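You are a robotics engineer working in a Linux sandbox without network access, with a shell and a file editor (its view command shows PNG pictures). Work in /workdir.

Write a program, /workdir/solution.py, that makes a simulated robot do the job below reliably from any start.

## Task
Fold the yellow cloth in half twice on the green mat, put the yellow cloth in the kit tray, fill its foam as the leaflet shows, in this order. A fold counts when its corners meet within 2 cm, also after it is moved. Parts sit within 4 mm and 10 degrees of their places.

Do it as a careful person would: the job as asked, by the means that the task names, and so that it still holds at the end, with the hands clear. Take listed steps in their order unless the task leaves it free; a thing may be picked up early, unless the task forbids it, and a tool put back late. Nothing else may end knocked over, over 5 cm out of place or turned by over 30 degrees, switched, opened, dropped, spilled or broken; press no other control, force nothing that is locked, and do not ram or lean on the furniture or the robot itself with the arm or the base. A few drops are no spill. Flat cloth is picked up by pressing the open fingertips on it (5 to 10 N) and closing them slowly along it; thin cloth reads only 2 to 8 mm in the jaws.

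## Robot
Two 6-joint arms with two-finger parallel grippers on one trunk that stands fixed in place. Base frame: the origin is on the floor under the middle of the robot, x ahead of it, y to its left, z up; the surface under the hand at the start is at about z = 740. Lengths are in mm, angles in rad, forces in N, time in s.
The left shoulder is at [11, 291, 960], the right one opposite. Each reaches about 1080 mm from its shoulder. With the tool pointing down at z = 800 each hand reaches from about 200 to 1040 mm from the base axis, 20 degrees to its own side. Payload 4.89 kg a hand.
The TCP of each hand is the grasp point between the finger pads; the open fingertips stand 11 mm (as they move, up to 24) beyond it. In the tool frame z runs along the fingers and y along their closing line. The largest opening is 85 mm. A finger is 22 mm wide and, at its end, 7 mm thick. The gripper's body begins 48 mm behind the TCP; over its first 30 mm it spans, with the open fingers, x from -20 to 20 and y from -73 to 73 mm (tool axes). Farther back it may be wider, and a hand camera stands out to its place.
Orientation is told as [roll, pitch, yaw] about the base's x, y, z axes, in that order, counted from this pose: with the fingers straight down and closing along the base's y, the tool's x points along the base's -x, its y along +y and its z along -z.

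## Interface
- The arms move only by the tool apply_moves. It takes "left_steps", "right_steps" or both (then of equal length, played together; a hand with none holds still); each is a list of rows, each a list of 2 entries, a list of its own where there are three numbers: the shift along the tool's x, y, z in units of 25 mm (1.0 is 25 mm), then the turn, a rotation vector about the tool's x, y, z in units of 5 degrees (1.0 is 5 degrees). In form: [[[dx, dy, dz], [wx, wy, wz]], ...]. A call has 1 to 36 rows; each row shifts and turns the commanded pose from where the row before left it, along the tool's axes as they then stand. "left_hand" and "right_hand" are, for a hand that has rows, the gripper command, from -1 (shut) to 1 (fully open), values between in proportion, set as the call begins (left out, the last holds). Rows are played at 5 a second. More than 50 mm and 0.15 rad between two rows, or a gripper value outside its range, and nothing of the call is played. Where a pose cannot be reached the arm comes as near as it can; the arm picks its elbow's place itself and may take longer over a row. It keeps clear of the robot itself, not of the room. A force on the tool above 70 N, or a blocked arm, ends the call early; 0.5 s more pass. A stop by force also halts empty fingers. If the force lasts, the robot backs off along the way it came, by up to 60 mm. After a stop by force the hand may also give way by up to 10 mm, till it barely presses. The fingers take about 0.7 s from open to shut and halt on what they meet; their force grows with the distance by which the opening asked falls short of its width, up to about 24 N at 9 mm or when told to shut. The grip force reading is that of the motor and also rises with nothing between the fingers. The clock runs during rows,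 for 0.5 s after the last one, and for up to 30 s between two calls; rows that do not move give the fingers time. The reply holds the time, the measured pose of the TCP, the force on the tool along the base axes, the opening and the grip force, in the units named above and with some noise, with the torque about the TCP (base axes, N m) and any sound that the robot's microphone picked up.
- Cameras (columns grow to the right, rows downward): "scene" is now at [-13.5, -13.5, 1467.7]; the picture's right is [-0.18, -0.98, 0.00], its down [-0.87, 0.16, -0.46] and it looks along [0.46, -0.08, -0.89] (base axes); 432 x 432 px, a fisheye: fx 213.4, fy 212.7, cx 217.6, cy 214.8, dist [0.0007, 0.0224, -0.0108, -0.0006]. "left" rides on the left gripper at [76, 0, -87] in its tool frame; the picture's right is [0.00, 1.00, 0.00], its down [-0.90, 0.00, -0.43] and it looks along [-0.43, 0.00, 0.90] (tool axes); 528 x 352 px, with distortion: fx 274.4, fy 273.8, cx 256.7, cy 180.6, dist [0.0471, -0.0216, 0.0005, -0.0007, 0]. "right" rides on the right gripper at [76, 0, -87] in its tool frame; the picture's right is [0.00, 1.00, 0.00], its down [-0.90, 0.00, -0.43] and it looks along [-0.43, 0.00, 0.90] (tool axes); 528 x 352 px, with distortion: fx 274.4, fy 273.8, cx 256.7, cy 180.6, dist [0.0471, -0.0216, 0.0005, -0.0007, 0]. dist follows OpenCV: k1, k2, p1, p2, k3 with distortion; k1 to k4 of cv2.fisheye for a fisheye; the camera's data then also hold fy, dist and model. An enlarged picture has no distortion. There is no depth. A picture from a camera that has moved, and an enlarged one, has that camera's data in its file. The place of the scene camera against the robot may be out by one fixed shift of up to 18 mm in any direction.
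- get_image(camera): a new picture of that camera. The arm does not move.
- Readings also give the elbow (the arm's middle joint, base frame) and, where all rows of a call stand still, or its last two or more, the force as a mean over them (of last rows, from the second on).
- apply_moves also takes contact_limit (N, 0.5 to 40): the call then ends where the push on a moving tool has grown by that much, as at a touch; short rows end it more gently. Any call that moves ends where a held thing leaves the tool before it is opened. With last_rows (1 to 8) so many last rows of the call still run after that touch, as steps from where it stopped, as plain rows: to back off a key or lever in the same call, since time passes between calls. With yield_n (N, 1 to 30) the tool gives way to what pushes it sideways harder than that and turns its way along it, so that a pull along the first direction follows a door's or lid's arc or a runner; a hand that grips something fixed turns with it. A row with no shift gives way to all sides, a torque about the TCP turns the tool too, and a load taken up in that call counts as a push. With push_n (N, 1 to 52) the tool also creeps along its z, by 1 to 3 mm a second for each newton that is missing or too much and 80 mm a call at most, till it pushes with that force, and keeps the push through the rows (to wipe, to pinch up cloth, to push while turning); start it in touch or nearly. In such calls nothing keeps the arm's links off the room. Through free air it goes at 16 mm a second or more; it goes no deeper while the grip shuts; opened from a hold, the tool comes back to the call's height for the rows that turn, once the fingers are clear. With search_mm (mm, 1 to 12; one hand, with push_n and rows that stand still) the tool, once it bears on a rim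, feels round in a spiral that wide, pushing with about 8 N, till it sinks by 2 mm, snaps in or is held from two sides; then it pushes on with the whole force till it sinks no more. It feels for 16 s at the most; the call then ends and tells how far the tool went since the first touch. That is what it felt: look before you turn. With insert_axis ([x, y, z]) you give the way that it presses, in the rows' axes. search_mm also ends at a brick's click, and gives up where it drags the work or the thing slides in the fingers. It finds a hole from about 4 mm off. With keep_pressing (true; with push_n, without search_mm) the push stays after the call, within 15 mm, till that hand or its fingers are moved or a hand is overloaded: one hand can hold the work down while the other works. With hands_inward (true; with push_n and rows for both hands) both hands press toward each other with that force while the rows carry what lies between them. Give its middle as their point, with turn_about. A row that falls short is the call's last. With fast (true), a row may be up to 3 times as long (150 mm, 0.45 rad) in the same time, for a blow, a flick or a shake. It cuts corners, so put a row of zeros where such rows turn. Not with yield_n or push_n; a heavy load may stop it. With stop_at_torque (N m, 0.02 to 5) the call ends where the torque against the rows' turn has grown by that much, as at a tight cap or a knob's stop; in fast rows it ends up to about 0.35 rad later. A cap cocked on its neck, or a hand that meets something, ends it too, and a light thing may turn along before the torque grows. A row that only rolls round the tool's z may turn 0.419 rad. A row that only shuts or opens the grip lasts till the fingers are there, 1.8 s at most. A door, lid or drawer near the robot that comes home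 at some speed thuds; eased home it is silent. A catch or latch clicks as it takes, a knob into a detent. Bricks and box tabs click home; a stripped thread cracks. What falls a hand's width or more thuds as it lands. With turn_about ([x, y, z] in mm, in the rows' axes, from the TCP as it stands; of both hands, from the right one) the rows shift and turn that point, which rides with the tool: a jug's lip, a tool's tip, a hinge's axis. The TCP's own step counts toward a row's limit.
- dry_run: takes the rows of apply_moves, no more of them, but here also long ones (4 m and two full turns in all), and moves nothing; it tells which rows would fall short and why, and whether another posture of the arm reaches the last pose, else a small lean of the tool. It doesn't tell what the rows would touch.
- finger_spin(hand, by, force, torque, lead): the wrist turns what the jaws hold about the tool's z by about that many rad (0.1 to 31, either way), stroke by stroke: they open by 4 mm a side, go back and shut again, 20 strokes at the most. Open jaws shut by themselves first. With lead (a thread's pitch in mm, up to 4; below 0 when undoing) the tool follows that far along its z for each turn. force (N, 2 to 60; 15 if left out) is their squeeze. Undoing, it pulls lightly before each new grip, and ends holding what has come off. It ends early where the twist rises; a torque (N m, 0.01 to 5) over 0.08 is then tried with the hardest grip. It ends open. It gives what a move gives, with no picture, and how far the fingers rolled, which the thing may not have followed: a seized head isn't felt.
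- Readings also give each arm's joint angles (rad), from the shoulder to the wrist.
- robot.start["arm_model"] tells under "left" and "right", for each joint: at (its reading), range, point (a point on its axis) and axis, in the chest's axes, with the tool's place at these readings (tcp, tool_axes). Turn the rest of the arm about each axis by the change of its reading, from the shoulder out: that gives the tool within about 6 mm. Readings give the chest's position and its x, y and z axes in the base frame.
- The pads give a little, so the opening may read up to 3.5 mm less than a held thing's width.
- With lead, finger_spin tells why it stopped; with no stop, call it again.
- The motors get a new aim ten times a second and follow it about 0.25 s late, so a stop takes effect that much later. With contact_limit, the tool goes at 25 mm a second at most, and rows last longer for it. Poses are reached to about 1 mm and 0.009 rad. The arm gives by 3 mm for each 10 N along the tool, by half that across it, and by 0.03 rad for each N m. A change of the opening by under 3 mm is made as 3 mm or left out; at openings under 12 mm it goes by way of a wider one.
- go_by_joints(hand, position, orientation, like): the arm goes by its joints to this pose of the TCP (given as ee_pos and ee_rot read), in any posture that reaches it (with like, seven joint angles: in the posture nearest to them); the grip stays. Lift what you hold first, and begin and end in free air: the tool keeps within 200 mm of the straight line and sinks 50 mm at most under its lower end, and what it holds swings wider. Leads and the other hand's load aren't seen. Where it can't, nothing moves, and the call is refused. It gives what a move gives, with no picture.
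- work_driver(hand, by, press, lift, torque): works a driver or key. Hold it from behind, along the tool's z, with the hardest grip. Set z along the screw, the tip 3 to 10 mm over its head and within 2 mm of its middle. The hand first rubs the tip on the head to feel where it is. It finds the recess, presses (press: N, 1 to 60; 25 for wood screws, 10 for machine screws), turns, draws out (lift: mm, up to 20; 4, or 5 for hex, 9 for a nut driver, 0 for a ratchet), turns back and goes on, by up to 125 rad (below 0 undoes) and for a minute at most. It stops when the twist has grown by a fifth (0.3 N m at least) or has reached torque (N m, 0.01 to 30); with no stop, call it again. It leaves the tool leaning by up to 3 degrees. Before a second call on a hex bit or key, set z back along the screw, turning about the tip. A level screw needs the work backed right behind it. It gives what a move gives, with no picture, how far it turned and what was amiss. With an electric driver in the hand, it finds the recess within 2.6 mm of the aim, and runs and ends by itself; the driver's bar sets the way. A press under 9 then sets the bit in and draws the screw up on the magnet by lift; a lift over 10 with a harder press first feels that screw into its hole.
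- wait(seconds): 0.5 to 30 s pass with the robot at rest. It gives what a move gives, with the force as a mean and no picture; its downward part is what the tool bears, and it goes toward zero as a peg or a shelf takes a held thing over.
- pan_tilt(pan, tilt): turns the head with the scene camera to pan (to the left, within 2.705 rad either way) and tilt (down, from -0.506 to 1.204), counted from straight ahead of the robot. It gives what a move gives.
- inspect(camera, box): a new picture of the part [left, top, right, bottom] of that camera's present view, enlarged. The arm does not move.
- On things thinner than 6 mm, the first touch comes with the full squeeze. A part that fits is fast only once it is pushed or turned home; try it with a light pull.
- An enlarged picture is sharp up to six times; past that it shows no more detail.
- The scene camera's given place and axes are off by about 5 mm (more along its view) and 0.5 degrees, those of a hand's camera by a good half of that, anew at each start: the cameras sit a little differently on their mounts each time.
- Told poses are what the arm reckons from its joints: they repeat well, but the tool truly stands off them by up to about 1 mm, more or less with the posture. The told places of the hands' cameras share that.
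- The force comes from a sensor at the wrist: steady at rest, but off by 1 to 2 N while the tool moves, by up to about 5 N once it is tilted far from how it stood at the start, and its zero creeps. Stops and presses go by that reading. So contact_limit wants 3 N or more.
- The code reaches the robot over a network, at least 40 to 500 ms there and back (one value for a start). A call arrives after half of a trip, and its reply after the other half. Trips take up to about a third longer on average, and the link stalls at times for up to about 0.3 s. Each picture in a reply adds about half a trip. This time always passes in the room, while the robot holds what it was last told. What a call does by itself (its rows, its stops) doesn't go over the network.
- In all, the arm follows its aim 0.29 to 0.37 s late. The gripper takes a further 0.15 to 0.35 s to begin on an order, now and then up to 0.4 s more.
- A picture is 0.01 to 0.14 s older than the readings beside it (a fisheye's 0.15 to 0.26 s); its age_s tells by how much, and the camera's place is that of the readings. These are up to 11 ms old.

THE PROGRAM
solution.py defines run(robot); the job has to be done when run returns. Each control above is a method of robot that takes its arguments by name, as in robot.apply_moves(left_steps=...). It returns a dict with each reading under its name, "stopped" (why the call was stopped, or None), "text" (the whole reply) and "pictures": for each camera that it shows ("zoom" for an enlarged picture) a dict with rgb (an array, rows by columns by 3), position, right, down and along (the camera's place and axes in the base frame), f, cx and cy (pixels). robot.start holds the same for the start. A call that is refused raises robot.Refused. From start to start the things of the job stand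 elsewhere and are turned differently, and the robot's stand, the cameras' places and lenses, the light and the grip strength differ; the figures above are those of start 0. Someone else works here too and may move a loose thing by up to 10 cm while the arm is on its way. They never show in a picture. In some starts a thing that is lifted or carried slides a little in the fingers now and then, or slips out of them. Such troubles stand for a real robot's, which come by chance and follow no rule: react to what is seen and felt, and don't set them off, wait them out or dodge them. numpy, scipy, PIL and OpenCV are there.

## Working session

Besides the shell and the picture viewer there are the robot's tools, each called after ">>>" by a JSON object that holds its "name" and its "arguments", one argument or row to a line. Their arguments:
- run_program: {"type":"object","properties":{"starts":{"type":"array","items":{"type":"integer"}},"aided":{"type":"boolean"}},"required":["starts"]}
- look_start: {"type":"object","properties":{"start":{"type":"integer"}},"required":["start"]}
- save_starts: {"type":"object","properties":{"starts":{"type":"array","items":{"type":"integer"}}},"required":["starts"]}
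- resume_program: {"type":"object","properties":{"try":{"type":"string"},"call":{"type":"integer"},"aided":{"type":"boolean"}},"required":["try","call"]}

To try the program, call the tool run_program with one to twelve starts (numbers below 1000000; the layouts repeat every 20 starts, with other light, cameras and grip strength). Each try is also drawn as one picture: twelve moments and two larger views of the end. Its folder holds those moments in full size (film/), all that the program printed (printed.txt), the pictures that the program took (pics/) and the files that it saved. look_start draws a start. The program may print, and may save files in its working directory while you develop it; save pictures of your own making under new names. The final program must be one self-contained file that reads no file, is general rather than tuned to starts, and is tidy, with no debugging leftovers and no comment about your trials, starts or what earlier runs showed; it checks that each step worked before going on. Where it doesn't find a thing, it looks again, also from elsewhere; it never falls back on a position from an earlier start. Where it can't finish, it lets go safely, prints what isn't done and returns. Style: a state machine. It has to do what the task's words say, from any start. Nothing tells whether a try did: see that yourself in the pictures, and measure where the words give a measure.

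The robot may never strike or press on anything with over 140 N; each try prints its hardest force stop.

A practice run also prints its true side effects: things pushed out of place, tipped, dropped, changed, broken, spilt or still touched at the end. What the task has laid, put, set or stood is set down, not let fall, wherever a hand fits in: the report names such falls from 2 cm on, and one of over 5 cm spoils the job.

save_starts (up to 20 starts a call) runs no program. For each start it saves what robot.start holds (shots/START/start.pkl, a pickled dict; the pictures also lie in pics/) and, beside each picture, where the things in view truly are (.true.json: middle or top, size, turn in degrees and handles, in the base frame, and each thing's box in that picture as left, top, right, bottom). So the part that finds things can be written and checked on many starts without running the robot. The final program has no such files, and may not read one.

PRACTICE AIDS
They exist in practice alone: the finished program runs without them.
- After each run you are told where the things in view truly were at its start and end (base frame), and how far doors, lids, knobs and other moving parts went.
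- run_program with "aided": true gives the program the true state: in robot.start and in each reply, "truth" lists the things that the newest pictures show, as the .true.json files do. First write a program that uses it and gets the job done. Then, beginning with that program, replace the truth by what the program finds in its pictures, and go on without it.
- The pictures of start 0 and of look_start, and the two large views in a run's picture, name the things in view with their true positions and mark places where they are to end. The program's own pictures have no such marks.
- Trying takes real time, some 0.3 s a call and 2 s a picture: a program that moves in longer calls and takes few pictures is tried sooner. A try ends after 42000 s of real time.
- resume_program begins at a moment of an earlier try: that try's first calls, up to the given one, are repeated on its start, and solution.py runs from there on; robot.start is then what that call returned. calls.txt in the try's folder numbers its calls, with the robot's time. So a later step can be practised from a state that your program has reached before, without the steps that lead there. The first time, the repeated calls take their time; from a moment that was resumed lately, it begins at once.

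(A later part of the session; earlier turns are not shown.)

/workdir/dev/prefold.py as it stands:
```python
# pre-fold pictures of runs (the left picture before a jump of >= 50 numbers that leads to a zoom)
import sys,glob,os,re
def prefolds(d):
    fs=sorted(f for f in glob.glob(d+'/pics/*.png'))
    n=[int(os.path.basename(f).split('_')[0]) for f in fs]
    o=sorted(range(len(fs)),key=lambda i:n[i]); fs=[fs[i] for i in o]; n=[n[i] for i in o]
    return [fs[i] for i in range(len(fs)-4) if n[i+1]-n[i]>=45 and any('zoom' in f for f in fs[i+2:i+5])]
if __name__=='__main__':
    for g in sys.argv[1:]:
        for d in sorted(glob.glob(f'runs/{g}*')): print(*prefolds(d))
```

>>> {"name": "run_program", "arguments": {
  "starts": [89,90,91,92,93,94,95,96,97,98,99,109]
}}

```text
start 89: the program ran to its end; ended at 641 s after 356 calls; force stops 0; side effects: none; picture: runs/180_start89/film.png
truly, at the start (base frame, mm): yellow cloth middle [674.0, 272.0, 758.0], its own corners [[657.0, 314.0, 748.0], [590.0, 285.0, 745.0], [753.0, 163.0, 745.0], [802.0, 311.0, 745.0]], 33% lying open; green mat top [675.0, 180.0, 744.0], turned 90.0 degrees; kit tray top [580.0, -190.0, 744.0], turned -90.0 degrees; blue spray bottle middle [605.0, -357.0, 789.0], turned -51.0 degrees; red primer bottle middle [350.0, -285.0, 774.0], turned 3.0 degrees; green wax tube middle [674.0, -349.0, 780.0], turned 54.0 degrees; pocket squeegee middle [509.0, -345.0, 789.0], turned -90.0 degrees; felt block middle [664.0, -451.0, 770.0], turned -61.0 degrees; kit tray middle [630.0, -190.0, 755.0], turned -90.0 degrees; cleaning kit leaflet middle [898.0, -355.0, 873.0], turned -91.0 degrees
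truly, at the end (base frame, mm): yellow cloth middle [575.0, -193.0, 748.0], its own corners [[647.0, -130.0, 745.0], [648.0, -129.0, 748.0], [645.0, -122.0, 748.0], [646.0, -124.0, 745.0]], 27% lying open; green mat top [675.0, 180.0, 744.0], turned 90.0 degrees; kit tray top [580.0, -190.0, 744.0], turned -90.0 degrees; blue spray bottle middle [752.0, -127.0, 793.0], turned -47.0 degrees; red primer bottle middle [752.0, -188.0, 778.0], turned -56.0 degrees; green wax tube middle [753.0, -250.0, 784.0], turned 25.0 degrees; pocket squeegee middle [705.0, -141.0, 789.0], turned 90.0 degrees; felt block middle [703.0, -238.0, 774.0], turned -89.0 degrees; kit tray middle [630.0, -190.0, 755.0], turned -90.0 degrees; cleaning kit leaflet middle [898.0, -355.0, 873.0], turned -91.0 degrees; brush middle [530.0, 745.0, 749.0], turned -96.0 degrees; wax tin middle [430.0, 735.0, 748.0], turned -100.0 degrees
The kit is packed.

start 90: the program ran to its end; ended at 613 s after 337 calls; force stops 0; side effects: none; picture: runs/180_start90/film.png
truly, at the start (base frame, mm): yellow cloth middle [765.0, 160.0, 759.0], its own corners [[732.0, 224.0, 764.0], [683.0, 152.0, 745.0], [863.0, 86.0, 745.0], [898.0, 235.0, 745.0]], 36% lying open; kit tray top [630.0, -240.0, 744.0], turned -90.0 degrees; blue spray bottle middle [762.0, -516.0, 789.0], turned 160.0 degrees; red primer bottle middle [791.0, -411.0, 774.0], turned -31.0 degrees; green wax tube middle [669.0, -463.0, 780.0], turned -139.0 degrees; pocket squeegee middle [559.0, -395.0, 789.0], turned -90.0 degrees; felt block middle [852.0, -409.0, 770.0], turned 109.0 degrees; kit tray middle [680.0, -240.0, 755.0], turned -90.0 degrees
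truly, at the end (base frame, mm): yellow cloth middle [628.0, -237.0, 748.0], its own corners [[697.0, -167.0, 745.0], [695.0, -172.0, 749.0], [696.0, -164.0, 746.0], [692.0, -162.0, 745.0]], 26% lying open; green mat top [725.0, 130.0, 744.0], turned 90.0 degrees; kit tray top [630.0, -240.0, 744.0], turned -90.0 degrees; blue spray bottle middle [803.0, -177.0, 793.0], turned -140.0 degrees; red primer bottle middle [802.0, -239.0, 778.0], turned 28.0 degrees; green wax tube middle [802.0, -299.0, 784.0], turned -106.0 degrees; pocket squeegee middle [751.0, -190.0, 789.0], turned -90.0 degrees; felt block middle [752.0, -289.0, 774.0], turned 90.0 degrees; kit tray middle [680.0, -240.0, 755.0], turned -90.0 degrees; wax tin middle [480.0, 685.0, 748.0], turned -100.0 degrees; brush middle [580.0, 695.0, 749.0], turned -96.0 degrees; red pack middle [385.0, 695.0, 748.0], turned -87.0 degrees
The kit is packed.

start 91: the program ran to its end; ended at 873 s after 473 calls; force stops 0; side effects: none; picture: runs/180_start91/film.png
truly, at the start (base frame, mm): yellow cloth middle [712.0, 268.0, 760.0], its own corners [[697.0, 321.0, 745.0], [642.0, 253.0, 745.0], [825.0, 234.0, 745.0], [802.0, 373.0, 745.0]], 31% lying open; green mat top [725.0, 180.0, 744.0], turned 90.0 degrees; kit tray top [630.0, -190.0, 744.0], turned -90.0 degrees; blue spray bottle middle [753.0, -392.0, 789.0], turned 173.0 degrees; red primer bottle middle [735.0, -325.0, 774.0], turned 180.0 degrees; green wax tube middle [492.0, -222.0, 780.0], turned -61.0 degrees; pocket squeegee middle [559.0, -345.0, 789.0], turned -90.0 degrees; felt block middle [501.0, -461.0, 770.0], turned -5.0 degrees; kit tray middle [680.0, -190.0, 755.0], turned -90.0 degrees; cleaning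 kit leaflet middle [947.0, -314.0, 873.0], turned -89.0 degrees
truly, at the end (base frame, mm): yellow cloth middle [624.0, -181.0, 748.0], its own corners [[681.0, -107.0, 745.0], [691.0, -116.0, 758.0], [687.0, -109.0, 757.0], [676.0, -105.0, 756.0]], 27% lying open; green mat top [725.0, 180.0, 744.0], turned 90.0 degrees; kit tray top [630.0, -190.0, 744.0], turned -90.0 degrees; blue spray bottle middle [803.0, -128.0, 793.0], turned 173.0 degrees; red primer bottle middle [801.0, -189.0, 778.0], turned 120.0 degrees; green wax tube middle [801.0, -250.0, 784.0], turned -93.0 degrees; pocket squeegee middle [750.0, -142.0, 789.0], turned 90.0 degrees; felt block middle [752.0, -239.0, 774.0], turned 91.0 degrees; kit tray middle [680.0, -190.0, 755.0], turned -90.0 degrees; wax tin middle [480.0, 735.0, 748.0], turned -100.0 degrees; brush middle [580.0, 745.0, 749.0], turned -96.0 degrees
The kit is packed.

start 92: the program ran to its end; ended at 813 s after 363 calls; force stops 0; side effects: none; picture: runs/180_start92/film.png
truly, at the start (base frame, mm): yellow cloth middle [701.0, 238.0, 763.0], its own corners [[696.0, 281.0, 745.0], [611.0, 266.0, 745.0], [772.0, 154.0, 745.0], [843.0, 282.0, 746.0]], 33% lying open; green mat top [675.0, 180.0, 744.0], turned 90.0 degrees; kit tray top [580.0, -190.0, 744.0], turned -90.0 degrees; blue spray bottle middle [337.0, -281.0, 789.0], turned 79.0 degrees; red primer bottle middle [458.0, -436.0, 774.0], turned 142.0 degrees; green wax tube middle [650.0, -427.0, 780.0], turned 102.0 degrees; pocket squeegee middle [509.0, -345.0, 789.0], turned -90.0 degrees; felt block middle [695.0, -379.0, 770.0], turned -166.0 degrees; kit tray middle [630.0, -190.0, 755.0], turned -90.0 degrees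; cleaning kit leaflet middle [902.0, -343.0, 873.0], turned -91.0 degrees
truly, at the end (base frame, mm): yellow cloth middle [573.0, -193.0, 748.0], its own corners [[646.0, -130.0, 745.0], [647.0, -126.0, 750.0], [643.0, -121.0, 750.0], [643.0, -125.0, 745.0]], 26% lying open; green mat top [675.0, 180.0, 744.0], turned 90.0 degrees; kit tray top [580.0, -190.0, 744.0], turned -90.0 degrees; blue spray bottle middle [752.0, -127.0, 793.0], turned 79.0 degrees; red primer bottle middle [752.0, -188.0, 778.0], turned 53.0 degrees; green wax tube middle [752.0, -248.0, 784.0], turned 42.0 degrees; pocket squeegee middle [700.0, -142.0, 789.0], turned 90.0 degrees; felt block middle [702.0, -238.0, 774.0], turned -90.0 degrees; kit tray middle [630.0, -190.0, 755.0], turned -90.0 degrees; cleaning kit leaflet middle [902.0, -343.0, 873.0], turned -91.0 degrees; brush middle [530.0, 745.0, 749.0], turned -96.0 degrees; wax tin middle [430.0, 735.0, 748.0], turned -100.0 degrees
The kit is packed.

start 93: the program ran to its end; ended at 823 s after 410 calls; force stops 0; side effects: none; picture: runs/180_start93/film.png
truly, at the start (base frame, mm): yellow cloth middle [730.0, 157.0, 758.0], its own corners [[719.0, 199.0, 748.0], [652.0, 180.0, 745.0], [799.0, 53.0, 746.0], [872.0, 191.0, 746.0]], 34% lying open; kit tray top [630.0, -190.0, 744.0], turned -90.0 degrees; blue spray bottle middle [454.0, -322.0, 789.0], turned 55.0 degrees; red primer bottle middle [794.0, -337.0, 774.0], turned -56.0 degrees; green wax tube middle [622.0, -386.0, 780.0], turned 159.0 degrees; pocket squeegee middle [559.0, -345.0, 789.0], turned -90.0 degrees; felt block middle [703.0, -481.0, 770.0], turned -176.0 degrees; kit tray middle [680.0, -190.0, 755.0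], turned -90.0 degrees
truly, at the end (base frame, mm): yellow cloth middle [625.0, -196.0, 748.0], its own corners [[695.0, -133.0, 745.0], [697.0, -128.0, 752.0], [695.0, -122.0, 752.0], [694.0, -126.0, 750.0]], 27% lying open; green mat top [725.0, 180.0, 744.0], turned 90.0 degrees; kit tray top [630.0, -190.0, 744.0], turned -90.0 degrees; blue spray bottle middle [803.0, -128.0, 793.0], turned 54.0 degrees; red primer bottle middle [802.0, -189.0, 778.0], turned -116.0 degrees; green wax tube middle [802.0, -249.0, 784.0], turned 131.0 degrees; pocket squeegee middle [750.0, -141.0, 789.0], turned -90.0 degrees; felt block middle [753.0, -239.0, 774.0], turned -90.0 degrees; kit tray middle [680.0, -190.0, 755.0], turned -90.0 degrees; wax tin middle [480.0, 735.0, 748.0], turned -100.0 degrees; brush middle [580.0, 745.0, 749.0], turned -96.0 degrees
The kit is packed.

start 94: the program ran to its end; ended at 918 s after 416 calls; force stops 0; side effects: none; picture: runs/180_start94/film.png
truly, at the start (base frame, mm): yellow cloth middle [714.0, 109.0, 760.0], its own corners [[697.0, 148.0, 745.0], [634.0, 105.0, 745.0], [799.0, 46.0, 745.0], [840.0, 180.0, 751.0]], 30% lying open; green mat top [675.0, 80.0, 744.0], turned 90.0 degrees; kit tray top [580.0, -290.0, 744.0], turned -90.0 degrees; blue spray bottle middle [605.0, -432.0, 789.0], turned -65.0 degrees; red primer bottle middle [592.0, -530.0, 774.0], turned -5.0 degrees; green wax tube middle [385.0, -352.0, 780.0], turned -111.0 degrees; pocket squeegee middle [509.0, -445.0, 789.0], turned -90.0 degrees; felt block middle [701.0, -470.0, 770.0], turned -167.0 degrees; kit tray middle [630.0, -290.0, 755.0], turned -90.0 degrees
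truly, at the end (base frame, mm): yellow cloth middle [576.0, -291.0, 748.0], its own corners [[648.0, -228.0, 745.0], [648.0, -227.0, 748.0], [646.0, -223.0, 746.0], [644.0, -222.0, 745.0]], 27% lying open; green mat top [675.0, 80.0, 744.0], turned 90.0 degrees; kit tray top [580.0, -290.0, 744.0], turned -90.0 degrees; blue spray bottle middle [753.0, -228.0, 793.0], turned -66.0 degrees; green wax tube middle [753.0, -349.0, 784.0], turned -141.0 degrees; pocket squeegee middle [705.0, -241.0, 789.0], turned 90.0 degrees; felt block middle [703.0, -338.0, 774.0], turned -89.0 degrees; kit tray middle [630.0, -290.0, 755.0], turned -90.0 degrees; brush middle [530.0, 645.0, 749.0], turned -96.0 degrees; wax tin middle [430.0, 635.0, 748.0], turned -100.0 degrees; red pack middle [335.0, 645.0, 748.0], turned -87.0 degrees; cleaning kit leaflet middle [908.0, -405.0, 873.0], turned -90.0 degrees
The kit is packed.

start 95: the program ran to its end; ended at 754 s after 361 calls; force stops 0; side effects: none; picture: runs/180_start95/film.png
truly, at the start (base frame, mm): yellow cloth middle [758.0, 174.0, 758.0], its own corners [[750.0, 235.0, 745.0], [679.0, 204.0, 745.0], [842.0, 91.0, 745.0], [882.0, 226.0, 746.0]], 36% lying open; green mat top [725.0, 80.0, 744.0], turned 90.0 degrees; kit tray top [630.0, -290.0, 744.0], turned -90.0 degrees; blue spray bottle middle [612.0, -525.0, 789.0], turned -91.0 degrees; red primer bottle middle [650.0, -459.0, 774.0], turned -43.0 degrees; green wax tube middle [695.0, -547.0, 780.0], turned 94.0 degrees; pocket squeegee middle [559.0, -445.0, 789.0], turned -90.0 degrees; felt block middle [394.0, -405.0, 770.0], turned -21.0 degrees; kit tray middle [680.0, -290.0, 755.0], turned -90.0 degrees
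truly, at the end (base frame, mm): yellow cloth middle [628.0, -291.0, 748.0], its own corners [[697.0, -222.0, 745.0], [696.0, -226.0, 752.0], [697.0, -222.0, 747.0], [692.0, -218.0, 746.0]], 25% lying open; green mat top [725.0, 80.0, 744.0], turned 90.0 degrees; kit tray top [630.0, -290.0, 744.0], turned -90.0 degrees; blue spray bottle middle [802.0, -229.0, 793.0], turned -91.0 degrees; green wax tube middle [802.0, -350.0, 784.0], turned 17.0 degrees; pocket squeegee middle [750.0, -240.0, 789.0], turned -90.0 degrees; felt block middle [752.0, -339.0, 774.0], turned -90.0 degrees; kit tray middle [680.0, -290.0, 755.0], turned -90.0 degrees; wax tin middle [480.0, 635.0, 748.0], turned -100.0 degrees; brush middle [580.0, 645.0, 749.0], turned -96.0 degrees; red pack middle [385.0, 645.0, 748.0], turned -87.0 degrees; mailer right inner wall middle [440.0, 746.0, 741.0], turned to 0.0 degrees (shut 90.0, open 0.0)
truly, parts that move: mailer right inner wall turns from 90 (shut) to 0 (open) degrees: 0 at the start, 0 to 0 on the way, 0 at the end
The kit is packed.

start 96: the program ran to its end; ended at 1221 s after 600 calls; force stops 0; side effects: none; picture: runs/180_start96/film.png
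truly, at the start (base frame, mm): yellow cloth middle [672.0, 248.0, 761.0], its own corners [[585.0, 332.0, 750.0], [595.0, 262.0, 745.0], [746.0, 146.0, 746.0], [799.0, 307.0, 746.0]], 31% lying open; green mat top [725.0, 180.0, 744.0], turned 90.0 degrees; kit tray top [630.0, -190.0, 744.0], turned -90.0 degrees; blue spray bottle middle [810.0, -337.0, 789.0], turned 128.0 degrees; red primer bottle middle [773.0, -403.0, 774.0], turned 47.0 degrees; green wax tube middle [622.0, -375.0, 780.0], turned -115.0 degrees; pocket squeegee middle [559.0, -345.0, 789.0], turned -90.0 degrees; felt block middle [704.0, -355.0, 770.0], turned -51.0 degrees; kit tray middle [680.0, -190.0, 755.0], turned -90.0 degrees
truly, at the end (base frame, mm): yellow cloth middle [626.0, -192.0, 749.0], its own corners [[697.0, -124.0, 758.0], [691.0, -122.0, 757.0], [693.0, -118.0, 748.0], [693.0, -127.0, 747.0]], 26% lying open; green mat top [725.0, 180.0, 744.0], turned 90.0 degrees; kit tray top [630.0, -190.0, 744.0], turned -90.0 degrees; blue spray bottle middle [802.0, -127.0, 793.0], turned 128.0 degrees; red primer bottle middle [802.0, -189.0, 778.0], turned -13.0 degrees; green wax tube middle [802.0, -250.0, 784.0], turned -145.0 degrees; pocket squeegee middle [752.0, -142.0, 789.0], turned -90.0 degrees; felt block middle [751.0, -238.0, 774.0], turned -89.0 degrees; kit tray middle [680.0, -190.0, 755.0], turned -90.0 degrees; wax tin middle [480.0, 735.0, 748.0], turned -100.0 degrees; brush middle [580.0, 745.0, 749.0], turned -96.0 degrees
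stow: the cloth does not lie folded
The kit is packed.

start 97: the program ran to its end; ended at 2589 s after 1157 calls; force stops 0; side effects: none; picture: runs/180_start97/film.png
truly, at the start (base frame, mm): yellow cloth middle [732.0, 137.0, 756.0], its own corners [[721.0, 175.0, 745.0], [654.0, 143.0, 745.0], [838.0, 77.0, 745.0], [859.0, 221.0, 745.0]], 36% lying open; green mat top [675.0, 130.0, 744.0], turned 90.0 degrees; kit tray top [580.0, -240.0, 744.0], turned -90.0 degrees; blue spray bottle middle [757.0, -463.0, 789.0], turned 79.0 degrees; red primer bottle middle [721.0, -408.0, 774.0], turned -75.0 degrees; green wax tube middle [643.0, -397.0, 780.0], turned 21.0 degrees; pocket squeegee middle [509.0, -395.0, 789.0], turned -90.0 degrees; felt block middle [614.0, -513.0, 770.0], turned -19.0 degrees; kit tray middle [630.0, -240.0, 755.0], turned -90.0 degrees
truly, at the end (base frame, mm): yellow cloth middle [577.0, -236.0, 749.0], its own corners [[646.0, -171.0, 768.0], [648.0, -177.0, 745.0], [646.0, -164.0, 750.0], [642.0, -163.0, 751.0]], 25% lying open; green mat top [675.0, 130.0, 744.0], turned 90.0 degrees; kit tray top [580.0, -240.0, 744.0], turned -90.0 degrees; blue spray bottle middle [752.0, -178.0, 793.0], turned 65.0 degrees; red primer bottle middle [751.0, -238.0, 778.0], turned -136.0 degrees; green wax tube middle [751.0, -299.0, 784.0], turned -10.0 degrees; pocket squeegee middle [700.0, -191.0, 789.0], turned 90.0 degrees; felt block middle [703.0, -288.0, 774.0], turned 90.0 degrees; kit tray middle [630.0, -240.0, 755.0], turned -90.0 degrees; brush middle [530.0, 695.0, 749.0], turned -96.0 degrees; wax tin middle [430.0, 685.0, 748.0], turned -100.0 degrees; red pack middle [335.0, 695.0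, 748.0], turned -87.0 degrees; cleaning kit leaflet middle [926.0, -372.0, 873.0], turned -90.0 degrees
fold_twice: the cloth does not lie folded
stow: the cloth does not lie folded
The kit is packed.

start 98: the program ran to its end; ended at 841 s after 426 calls; force stops 0; side effects: none; picture: runs/180_start98/film.png
truly, at the start (base frame, mm): yellow cloth middle [769.0, 206.0, 760.0], its own corners [[748.0, 249.0, 751.0], [694.0, 212.0, 745.0], [862.0, 117.0, 746.0], [885.0, 272.0, 745.0]], 29% lying open; green mat top [725.0, 130.0, 744.0], turned 90.0 degrees; kit tray top [630.0, -240.0, 744.0], turned -90.0 degrees; blue spray bottle middle [773.0, -467.0, 789.0], turned -32.0 degrees; red primer bottle middle [655.0, -404.0, 774.0], turned -2.0 degrees; green wax tube middle [609.0, -531.0, 780.0], turned -107.0 degrees; pocket squeegee middle [559.0, -395.0, 789.0], turned -90.0 degrees; felt block middle [771.0, -387.0, 770.0], turned 23.0 degrees; kit tray middle [680.0, -240.0, 755.0], turned -90.0 degrees
truly, at the end (base frame, mm): yellow cloth middle [621.0, -246.0, 748.0], its own corners [[695.0, -184.0, 745.0], [697.0, -184.0, 747.0], [695.0, -180.0, 746.0], [693.0, -178.0, 745.0]], 26% lying open; green mat top [725.0, 130.0, 744.0], turned 90.0 degrees; kit tray top [630.0, -240.0, 744.0], turned -90.0 degrees; blue spray bottle middle [802.0, -176.0, 793.0], turned -62.0 degrees; red primer bottle middle [802.0, -239.0, 778.0], turned -62.0 degrees; green wax tube middle [803.0, -300.0, 784.0], turned 163.0 degrees; pocket squeegee middle [754.0, -190.0, 789.0], turned -90.0 degrees; felt block middle [752.0, -289.0, 774.0], turned 90.0 degrees; kit tray middle [680.0, -240.0, 755.0], turned -90.0 degrees;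 wax tin middle [480.0, 685.0, 748.0], turned -100.0 degrees; brush middle [580.0, 695.0, 749.0], turned -96.0 degrees; red pack middle [385.0, 695.0, 748.0], turned -87.0 degrees
The kit is packed.

start 99: the program ran to its end; ended at 776 s after 417 calls; force stops 0; side effects: none; picture: runs/180_start99/film.png
truly, at the start (base frame, mm): yellow cloth middle [769.0, 277.0, 758.0], its own corners [[729.0, 315.0, 745.0], [698.0, 250.0, 745.0], [883.0, 256.0, 746.0], [849.0, 395.0, 745.0]], 32% lying open; green mat top [725.0, 180.0, 744.0], turned 90.0 degrees; kit tray top [630.0, -190.0, 744.0], turned -90.0 degrees; blue spray bottle middle [685.0, -444.0, 789.0], turned -6.0 degrees; red primer bottle middle [615.0, -348.0, 774.0], turned 95.0 degrees; green wax tube middle [792.0, -429.0, 780.0], turned -177.0 degrees; pocket squeegee middle [559.0, -345.0, 789.0], turned -90.0 degrees; felt block middle [740.0, -362.0, 770.0], turned -123.0 degrees; kit tray middle [680.0, -190.0, 755.0], turned -90.0 degrees
truly, at the end (base frame, mm): yellow cloth middle [625.0, -192.0, 748.0], its own corners [[695.0, -127.0, 745.0], [699.0, -128.0, 748.0], [696.0, -123.0, 746.0], [693.0, -122.0, 745.0]], 27% lying open; green mat top [725.0, 180.0, 744.0], turned 90.0 degrees; kit tray top [630.0, -190.0, 744.0], turned -90.0 degrees; blue spray bottle middle [801.0, -128.0, 793.0], turned 70.0 degrees; red primer bottle middle [802.0, -189.0, 778.0], turned 36.0 degrees; green wax tube middle [802.0, -251.0, 784.0], turned 123.0 degrees; pocket squeegee middle [751.0, -141.0, 789.0], turned -90.0 degrees; felt block middle [753.0, -238.0, 774.0], turned -90.0 degrees; kit tray middle [680.0, -190.0, 755.0], turned -90.0 degrees; wax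 tin middle [480.0, 735.0, 748.0], turned -100.0 degrees; brush middle [580.0, 745.0, 749.0], turned -96.0 degrees
The kit is packed.

start 109: the program ran to its end; ended at 806 s after 365 calls; force stops 0; side effects: none; picture: runs/180_start109/film.png
truly, at the start (base frame, mm): yellow cloth middle [674.0, 272.0, 758.0], its own corners [[657.0, 314.0, 748.0], [590.0, 285.0, 745.0], [753.0, 163.0, 745.0], [802.0, 311.0, 745.0]], 33% lying open; green mat top [675.0, 180.0, 744.0], turned 90.0 degrees; kit tray top [580.0, -190.0, 744.0], turned -90.0 degrees; blue spray bottle middle [605.0, -357.0, 789.0], turned -51.0 degrees; red primer bottle middle [350.0, -285.0, 774.0], turned 3.0 degrees; green wax tube middle [674.0, -349.0, 780.0], turned 54.0 degrees; pocket squeegee middle [509.0, -345.0, 789.0], turned -90.0 degrees; felt block middle [664.0, -451.0, 770.0], turned -61.0 degrees; kit tray middle [630.0, -190.0, 755.0], turned -90.0 degrees; cleaning kit leaflet middle [898.0, -355.0, 873.0], turned -91.0 degrees
truly, at the end (base frame, mm): yellow cloth middle [575.0, -191.0, 748.0], its own corners [[645.0, -126.0, 745.0], [647.0, -126.0, 748.0], [646.0, -121.0, 746.0], [643.0, -120.0, 745.0]], 26% lying open; green mat top [675.0, 180.0, 744.0], turned 90.0 degrees; kit tray top [580.0, -190.0, 744.0], turned -90.0 degrees; blue spray bottle middle [752.0, -128.0, 793.0], turned -50.0 degrees; red primer bottle middle [753.0, -189.0, 778.0], turned -55.0 degrees; green wax tube middle [753.0, -250.0, 784.0], turned 24.0 degrees; pocket squeegee middle [705.0, -141.0, 789.0], turned -90.0 degrees; felt block middle [703.0, -239.0, 774.0], turned -90.0 degrees; kit tray middle [630.0, -190.0, 755.0], turned -90.0 degrees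; cleaning kit leaflet middle [898.0, -355.0, 873.0], turned -91.0 degrees; brush middle [530.0, 745.0, 749.0], turned -96.0 degrees; wax tin middle [430.0, 735.0, 748.0], turned -100.0 degrees
The kit is packed.
```

```bash
cd /workdir && ls && ls keep && cp -r src keep/src180 && cp solution.py keep/final180.py && wc -l solution.py src/* && ls -d */ && ls runs 2>/dev/null | tail -15
```

```text
MUJOCO_LOG.TXT
data
dev
keep
pics
runs
shots
sim
solution.py
src
start0
view
final177.py
kit_156.py
src153
src158
src176
  1613 solution.py
   127 src/10_geometry.py
   222 src/20_motion.py
   199 src/30_eyes.py
   488 src/40_cloth.py
   173 src/45_shapes.py
   323 src/50_kit.py
   114 src/60_job.py
  3259 total
data/
dev/
keep/
pics/
runs/
shots/
sim/
src/
start0/
view/
179_start73
179_start75
179_start76
180_start109
180_start89
180_start90
180_start91
180_start92
180_start93
180_start94
180_start95
180_start96
180_start97
180_start98
180_start99
```

```bash
cd /workdir; cat src/60_job.py; ls runs/180_start97 runs/180_start97/film; cat runs/180_start97/printed.txt | head -40; cat dev/t_width2.py
```

```text
# ----------------------------------------------------------- state machine

State = namedtuple("State", "next on_failure visits result")

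# Each state is a method of Job. It fails by raising, and may name another next state.
STATES = {
    "survey": State("inspect", "survey", 3, "finding the mat and the tray"),
    "release": State("inspect", "release", 12, None),
    "inspect": State("shake_out", "release", 30, None),
    "shake_out": State("smooth", "release", 22, None),
    "smooth": State("inspect", "release", 22, "opening the cloth"),
    "fold_once": State("fold_twice", "release", 6, "the first fold"),
    "fold_twice": State("stow", "release", 6, "the second fold"),
    "stow": State("fill", "release", 4, "putting the cloth in the tray"),
    "fill": State("check", "fill", 16, "filling the foam"),
    "check": State(None, "check", 4, "the last check"),
}


class Job:
    def __init__(self, robot):
        self.arms = Arms(robot)
        self.eyes = Eyes(robot, self.arms)
        self.kit = Kit(self.arms, self.eyes)
        self.cloth = None

    @property
    def in_tray(self):
        return self.kit.bay, 106

    def survey(self):
        mat = self.eyes.find_mat(self.eyes.survey(mat_green, 40000))
        self.eyes.calibrate("left", mat.point(-90, -50))
        self.eyes.calibrate("right", mat.point(-100, -150))
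        self.cloth = Cloth(self.arms, self.eyes, self.eyes.find_mat(mat.origin))
        DEV("mat", self.cloth.mat.origin, self.cloth.mat.yaw)
        self.kit.find_tray(mat)

    def release(self):
        self.cloth.set_down()

    def inspect(self):
        self.cloth.fetch()
        if self.cloth.lies_open():
            return "fold_once"

    def shake_out(self):
        self.cloth.shake_out()

    def smooth(self):
        self.cloth.smooth()

    def fold_once(self):
        self.cloth.fold_once()

    def fold_twice(self):
        self.cloth.fold_twice()
        self.cloth.square_up()
        self.cloth.leave()
        self.cloth.even_out(self.cloth.on_mat)

    def stow(self):
        self.kit.measure_tray()
        self.cloth.stow(self.kit.bay)
        self.kit.measure_tray()
        self.cloth.even_out(self.in_tray)

    def fill(self):
        for part in PARTS:
            if part not in self.kit.seated:
                self.kit.put_in(part)

    def check(self):
        view = self.kit.measure_tray()
        self.kit.seated = [part for part in PARTS if self.kit.shows_seated(view, part)]
        if len(self.kit.seated) < len(PARTS):
            return "fill"
        self.cloth.place = self.kit.bay.origin
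        if self.cloth.corner_gap(self.in_tray) > self.cloth.MET:
            self.cloth.even_out(self.in_tray)

    def withdraw(self):
        """Put down what the hands hold and take them clear."""
        if self.cloth:
            self.cloth.set_down()
        self.arms.travel(self.arms.PARK, FULL_OPEN)

    def report(self, state):
        names = list(STATES)
        for name in names[names.index(state):]:
            if STATES[name].result:
                print("Not done:", STATES[name].result)
        for part in PARTS:
            if part not in self.kit.seated:
                print("Not in the foam:", part.name)


def run(robot):
    job, state, visits = Job(robot), "survey", Counter()
    while state and visits[state] < STATES[state].visits:
        visits[state] += 1
        DEV("STATE", state, TRUE())
        try:
            state = getattr(job, state)() or STATES[state].next
        except (StepFailed, robot.Refused) as trouble:
            print(f"{state}: {trouble}")
            DEV("FAIL", state, trouble)
            state = STATES[state].on_failure
    with suppress(StepFailed, robot.Refused):
        job.withdraw()
    if state:
        job.report(state)
    else:
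        print("The kit is packed.")
runs/180_start97:
calls.txt
film
film.png
pics
printed.txt
solution.py

runs/180_start97/film:
00_0s.png
01_65s.png
02_118s.png
03_238s.png
04_472s.png
05_654s.png
06_895s.png
07_1102s.png
08_1513s.png
09_2071s.png
10_2308s.png
11_2589s.png
fold_twice: the cloth does not lie folded
stow: the cloth does not lie folded
The kit is packed.
# calibrated outline measures of unaided runs
import sys,glob,os,numpy as np
sys.path[:0]=['/workdir','/workdir/dev']
import solution; from solution import *
solution.DEV=lambda *a:None
from t_open import load
from prefold import prefolds
class A:
    PARK={}
    def travel(s,*a): pass
    def rest(s,*a): pass
for g in sys.argv[1:]:
  for d in sorted(glob.glob(f'runs/{g}*')):
    fs=sorted(glob.glob(d+'/pics/*.png'),key=lambda f:int(os.path.basename(f).split('_')[0]))[3:]
    E=Eyes(None,A())
    for h,k in (('left',1),('right',0)):
        ps=[load(f) for f in fs if h in f][k:k+4]; it=iter(ps); E.picture=lambda hand:next(it)
        p=ps[2]; spot=(p['position']-tool(0,-10)@E.CAMERA)[:2]; E.calibrate(h,spot)
    o=[]; pre=prefolds(d)
    for i,f in enumerate(fs):
        if f in pre or (i+2<len(fs) and 'zoom' in fs[i+2]):
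            h='left' if 'left' in f else 'right'; p=E.corrected(load(f),E.mount[h]); c=p['position']+p['along']*(MAT-p['position'][2])/p['along'][2]-[60,0,0]
            pl=Plan(p,c,270,MAT+(2 if f in pre else 4)); out=pl.outlines(yellow(pl.rgb),5000)[0]; fr,sz=box(out); L=fr.local(out)
            if f in pre: o.append('OPEN%d hem%d'%(np.ptp(L[abs(L[:,0])<6][:,1]),min(norm(extreme(out,heading(fr.yaw+t+45))-extreme(out,heading(fr.yaw+t-45))) for t in (0,180))))
            else: o.append(f"{h[0]}{np.ptp(L[L[:,0]>sz[0]/2-40][:,1]):.0f}/{sz[1]:.0f}x{sz[0]:.0f}")
    print(d[5:].replace('start',''),*o[:8])
```

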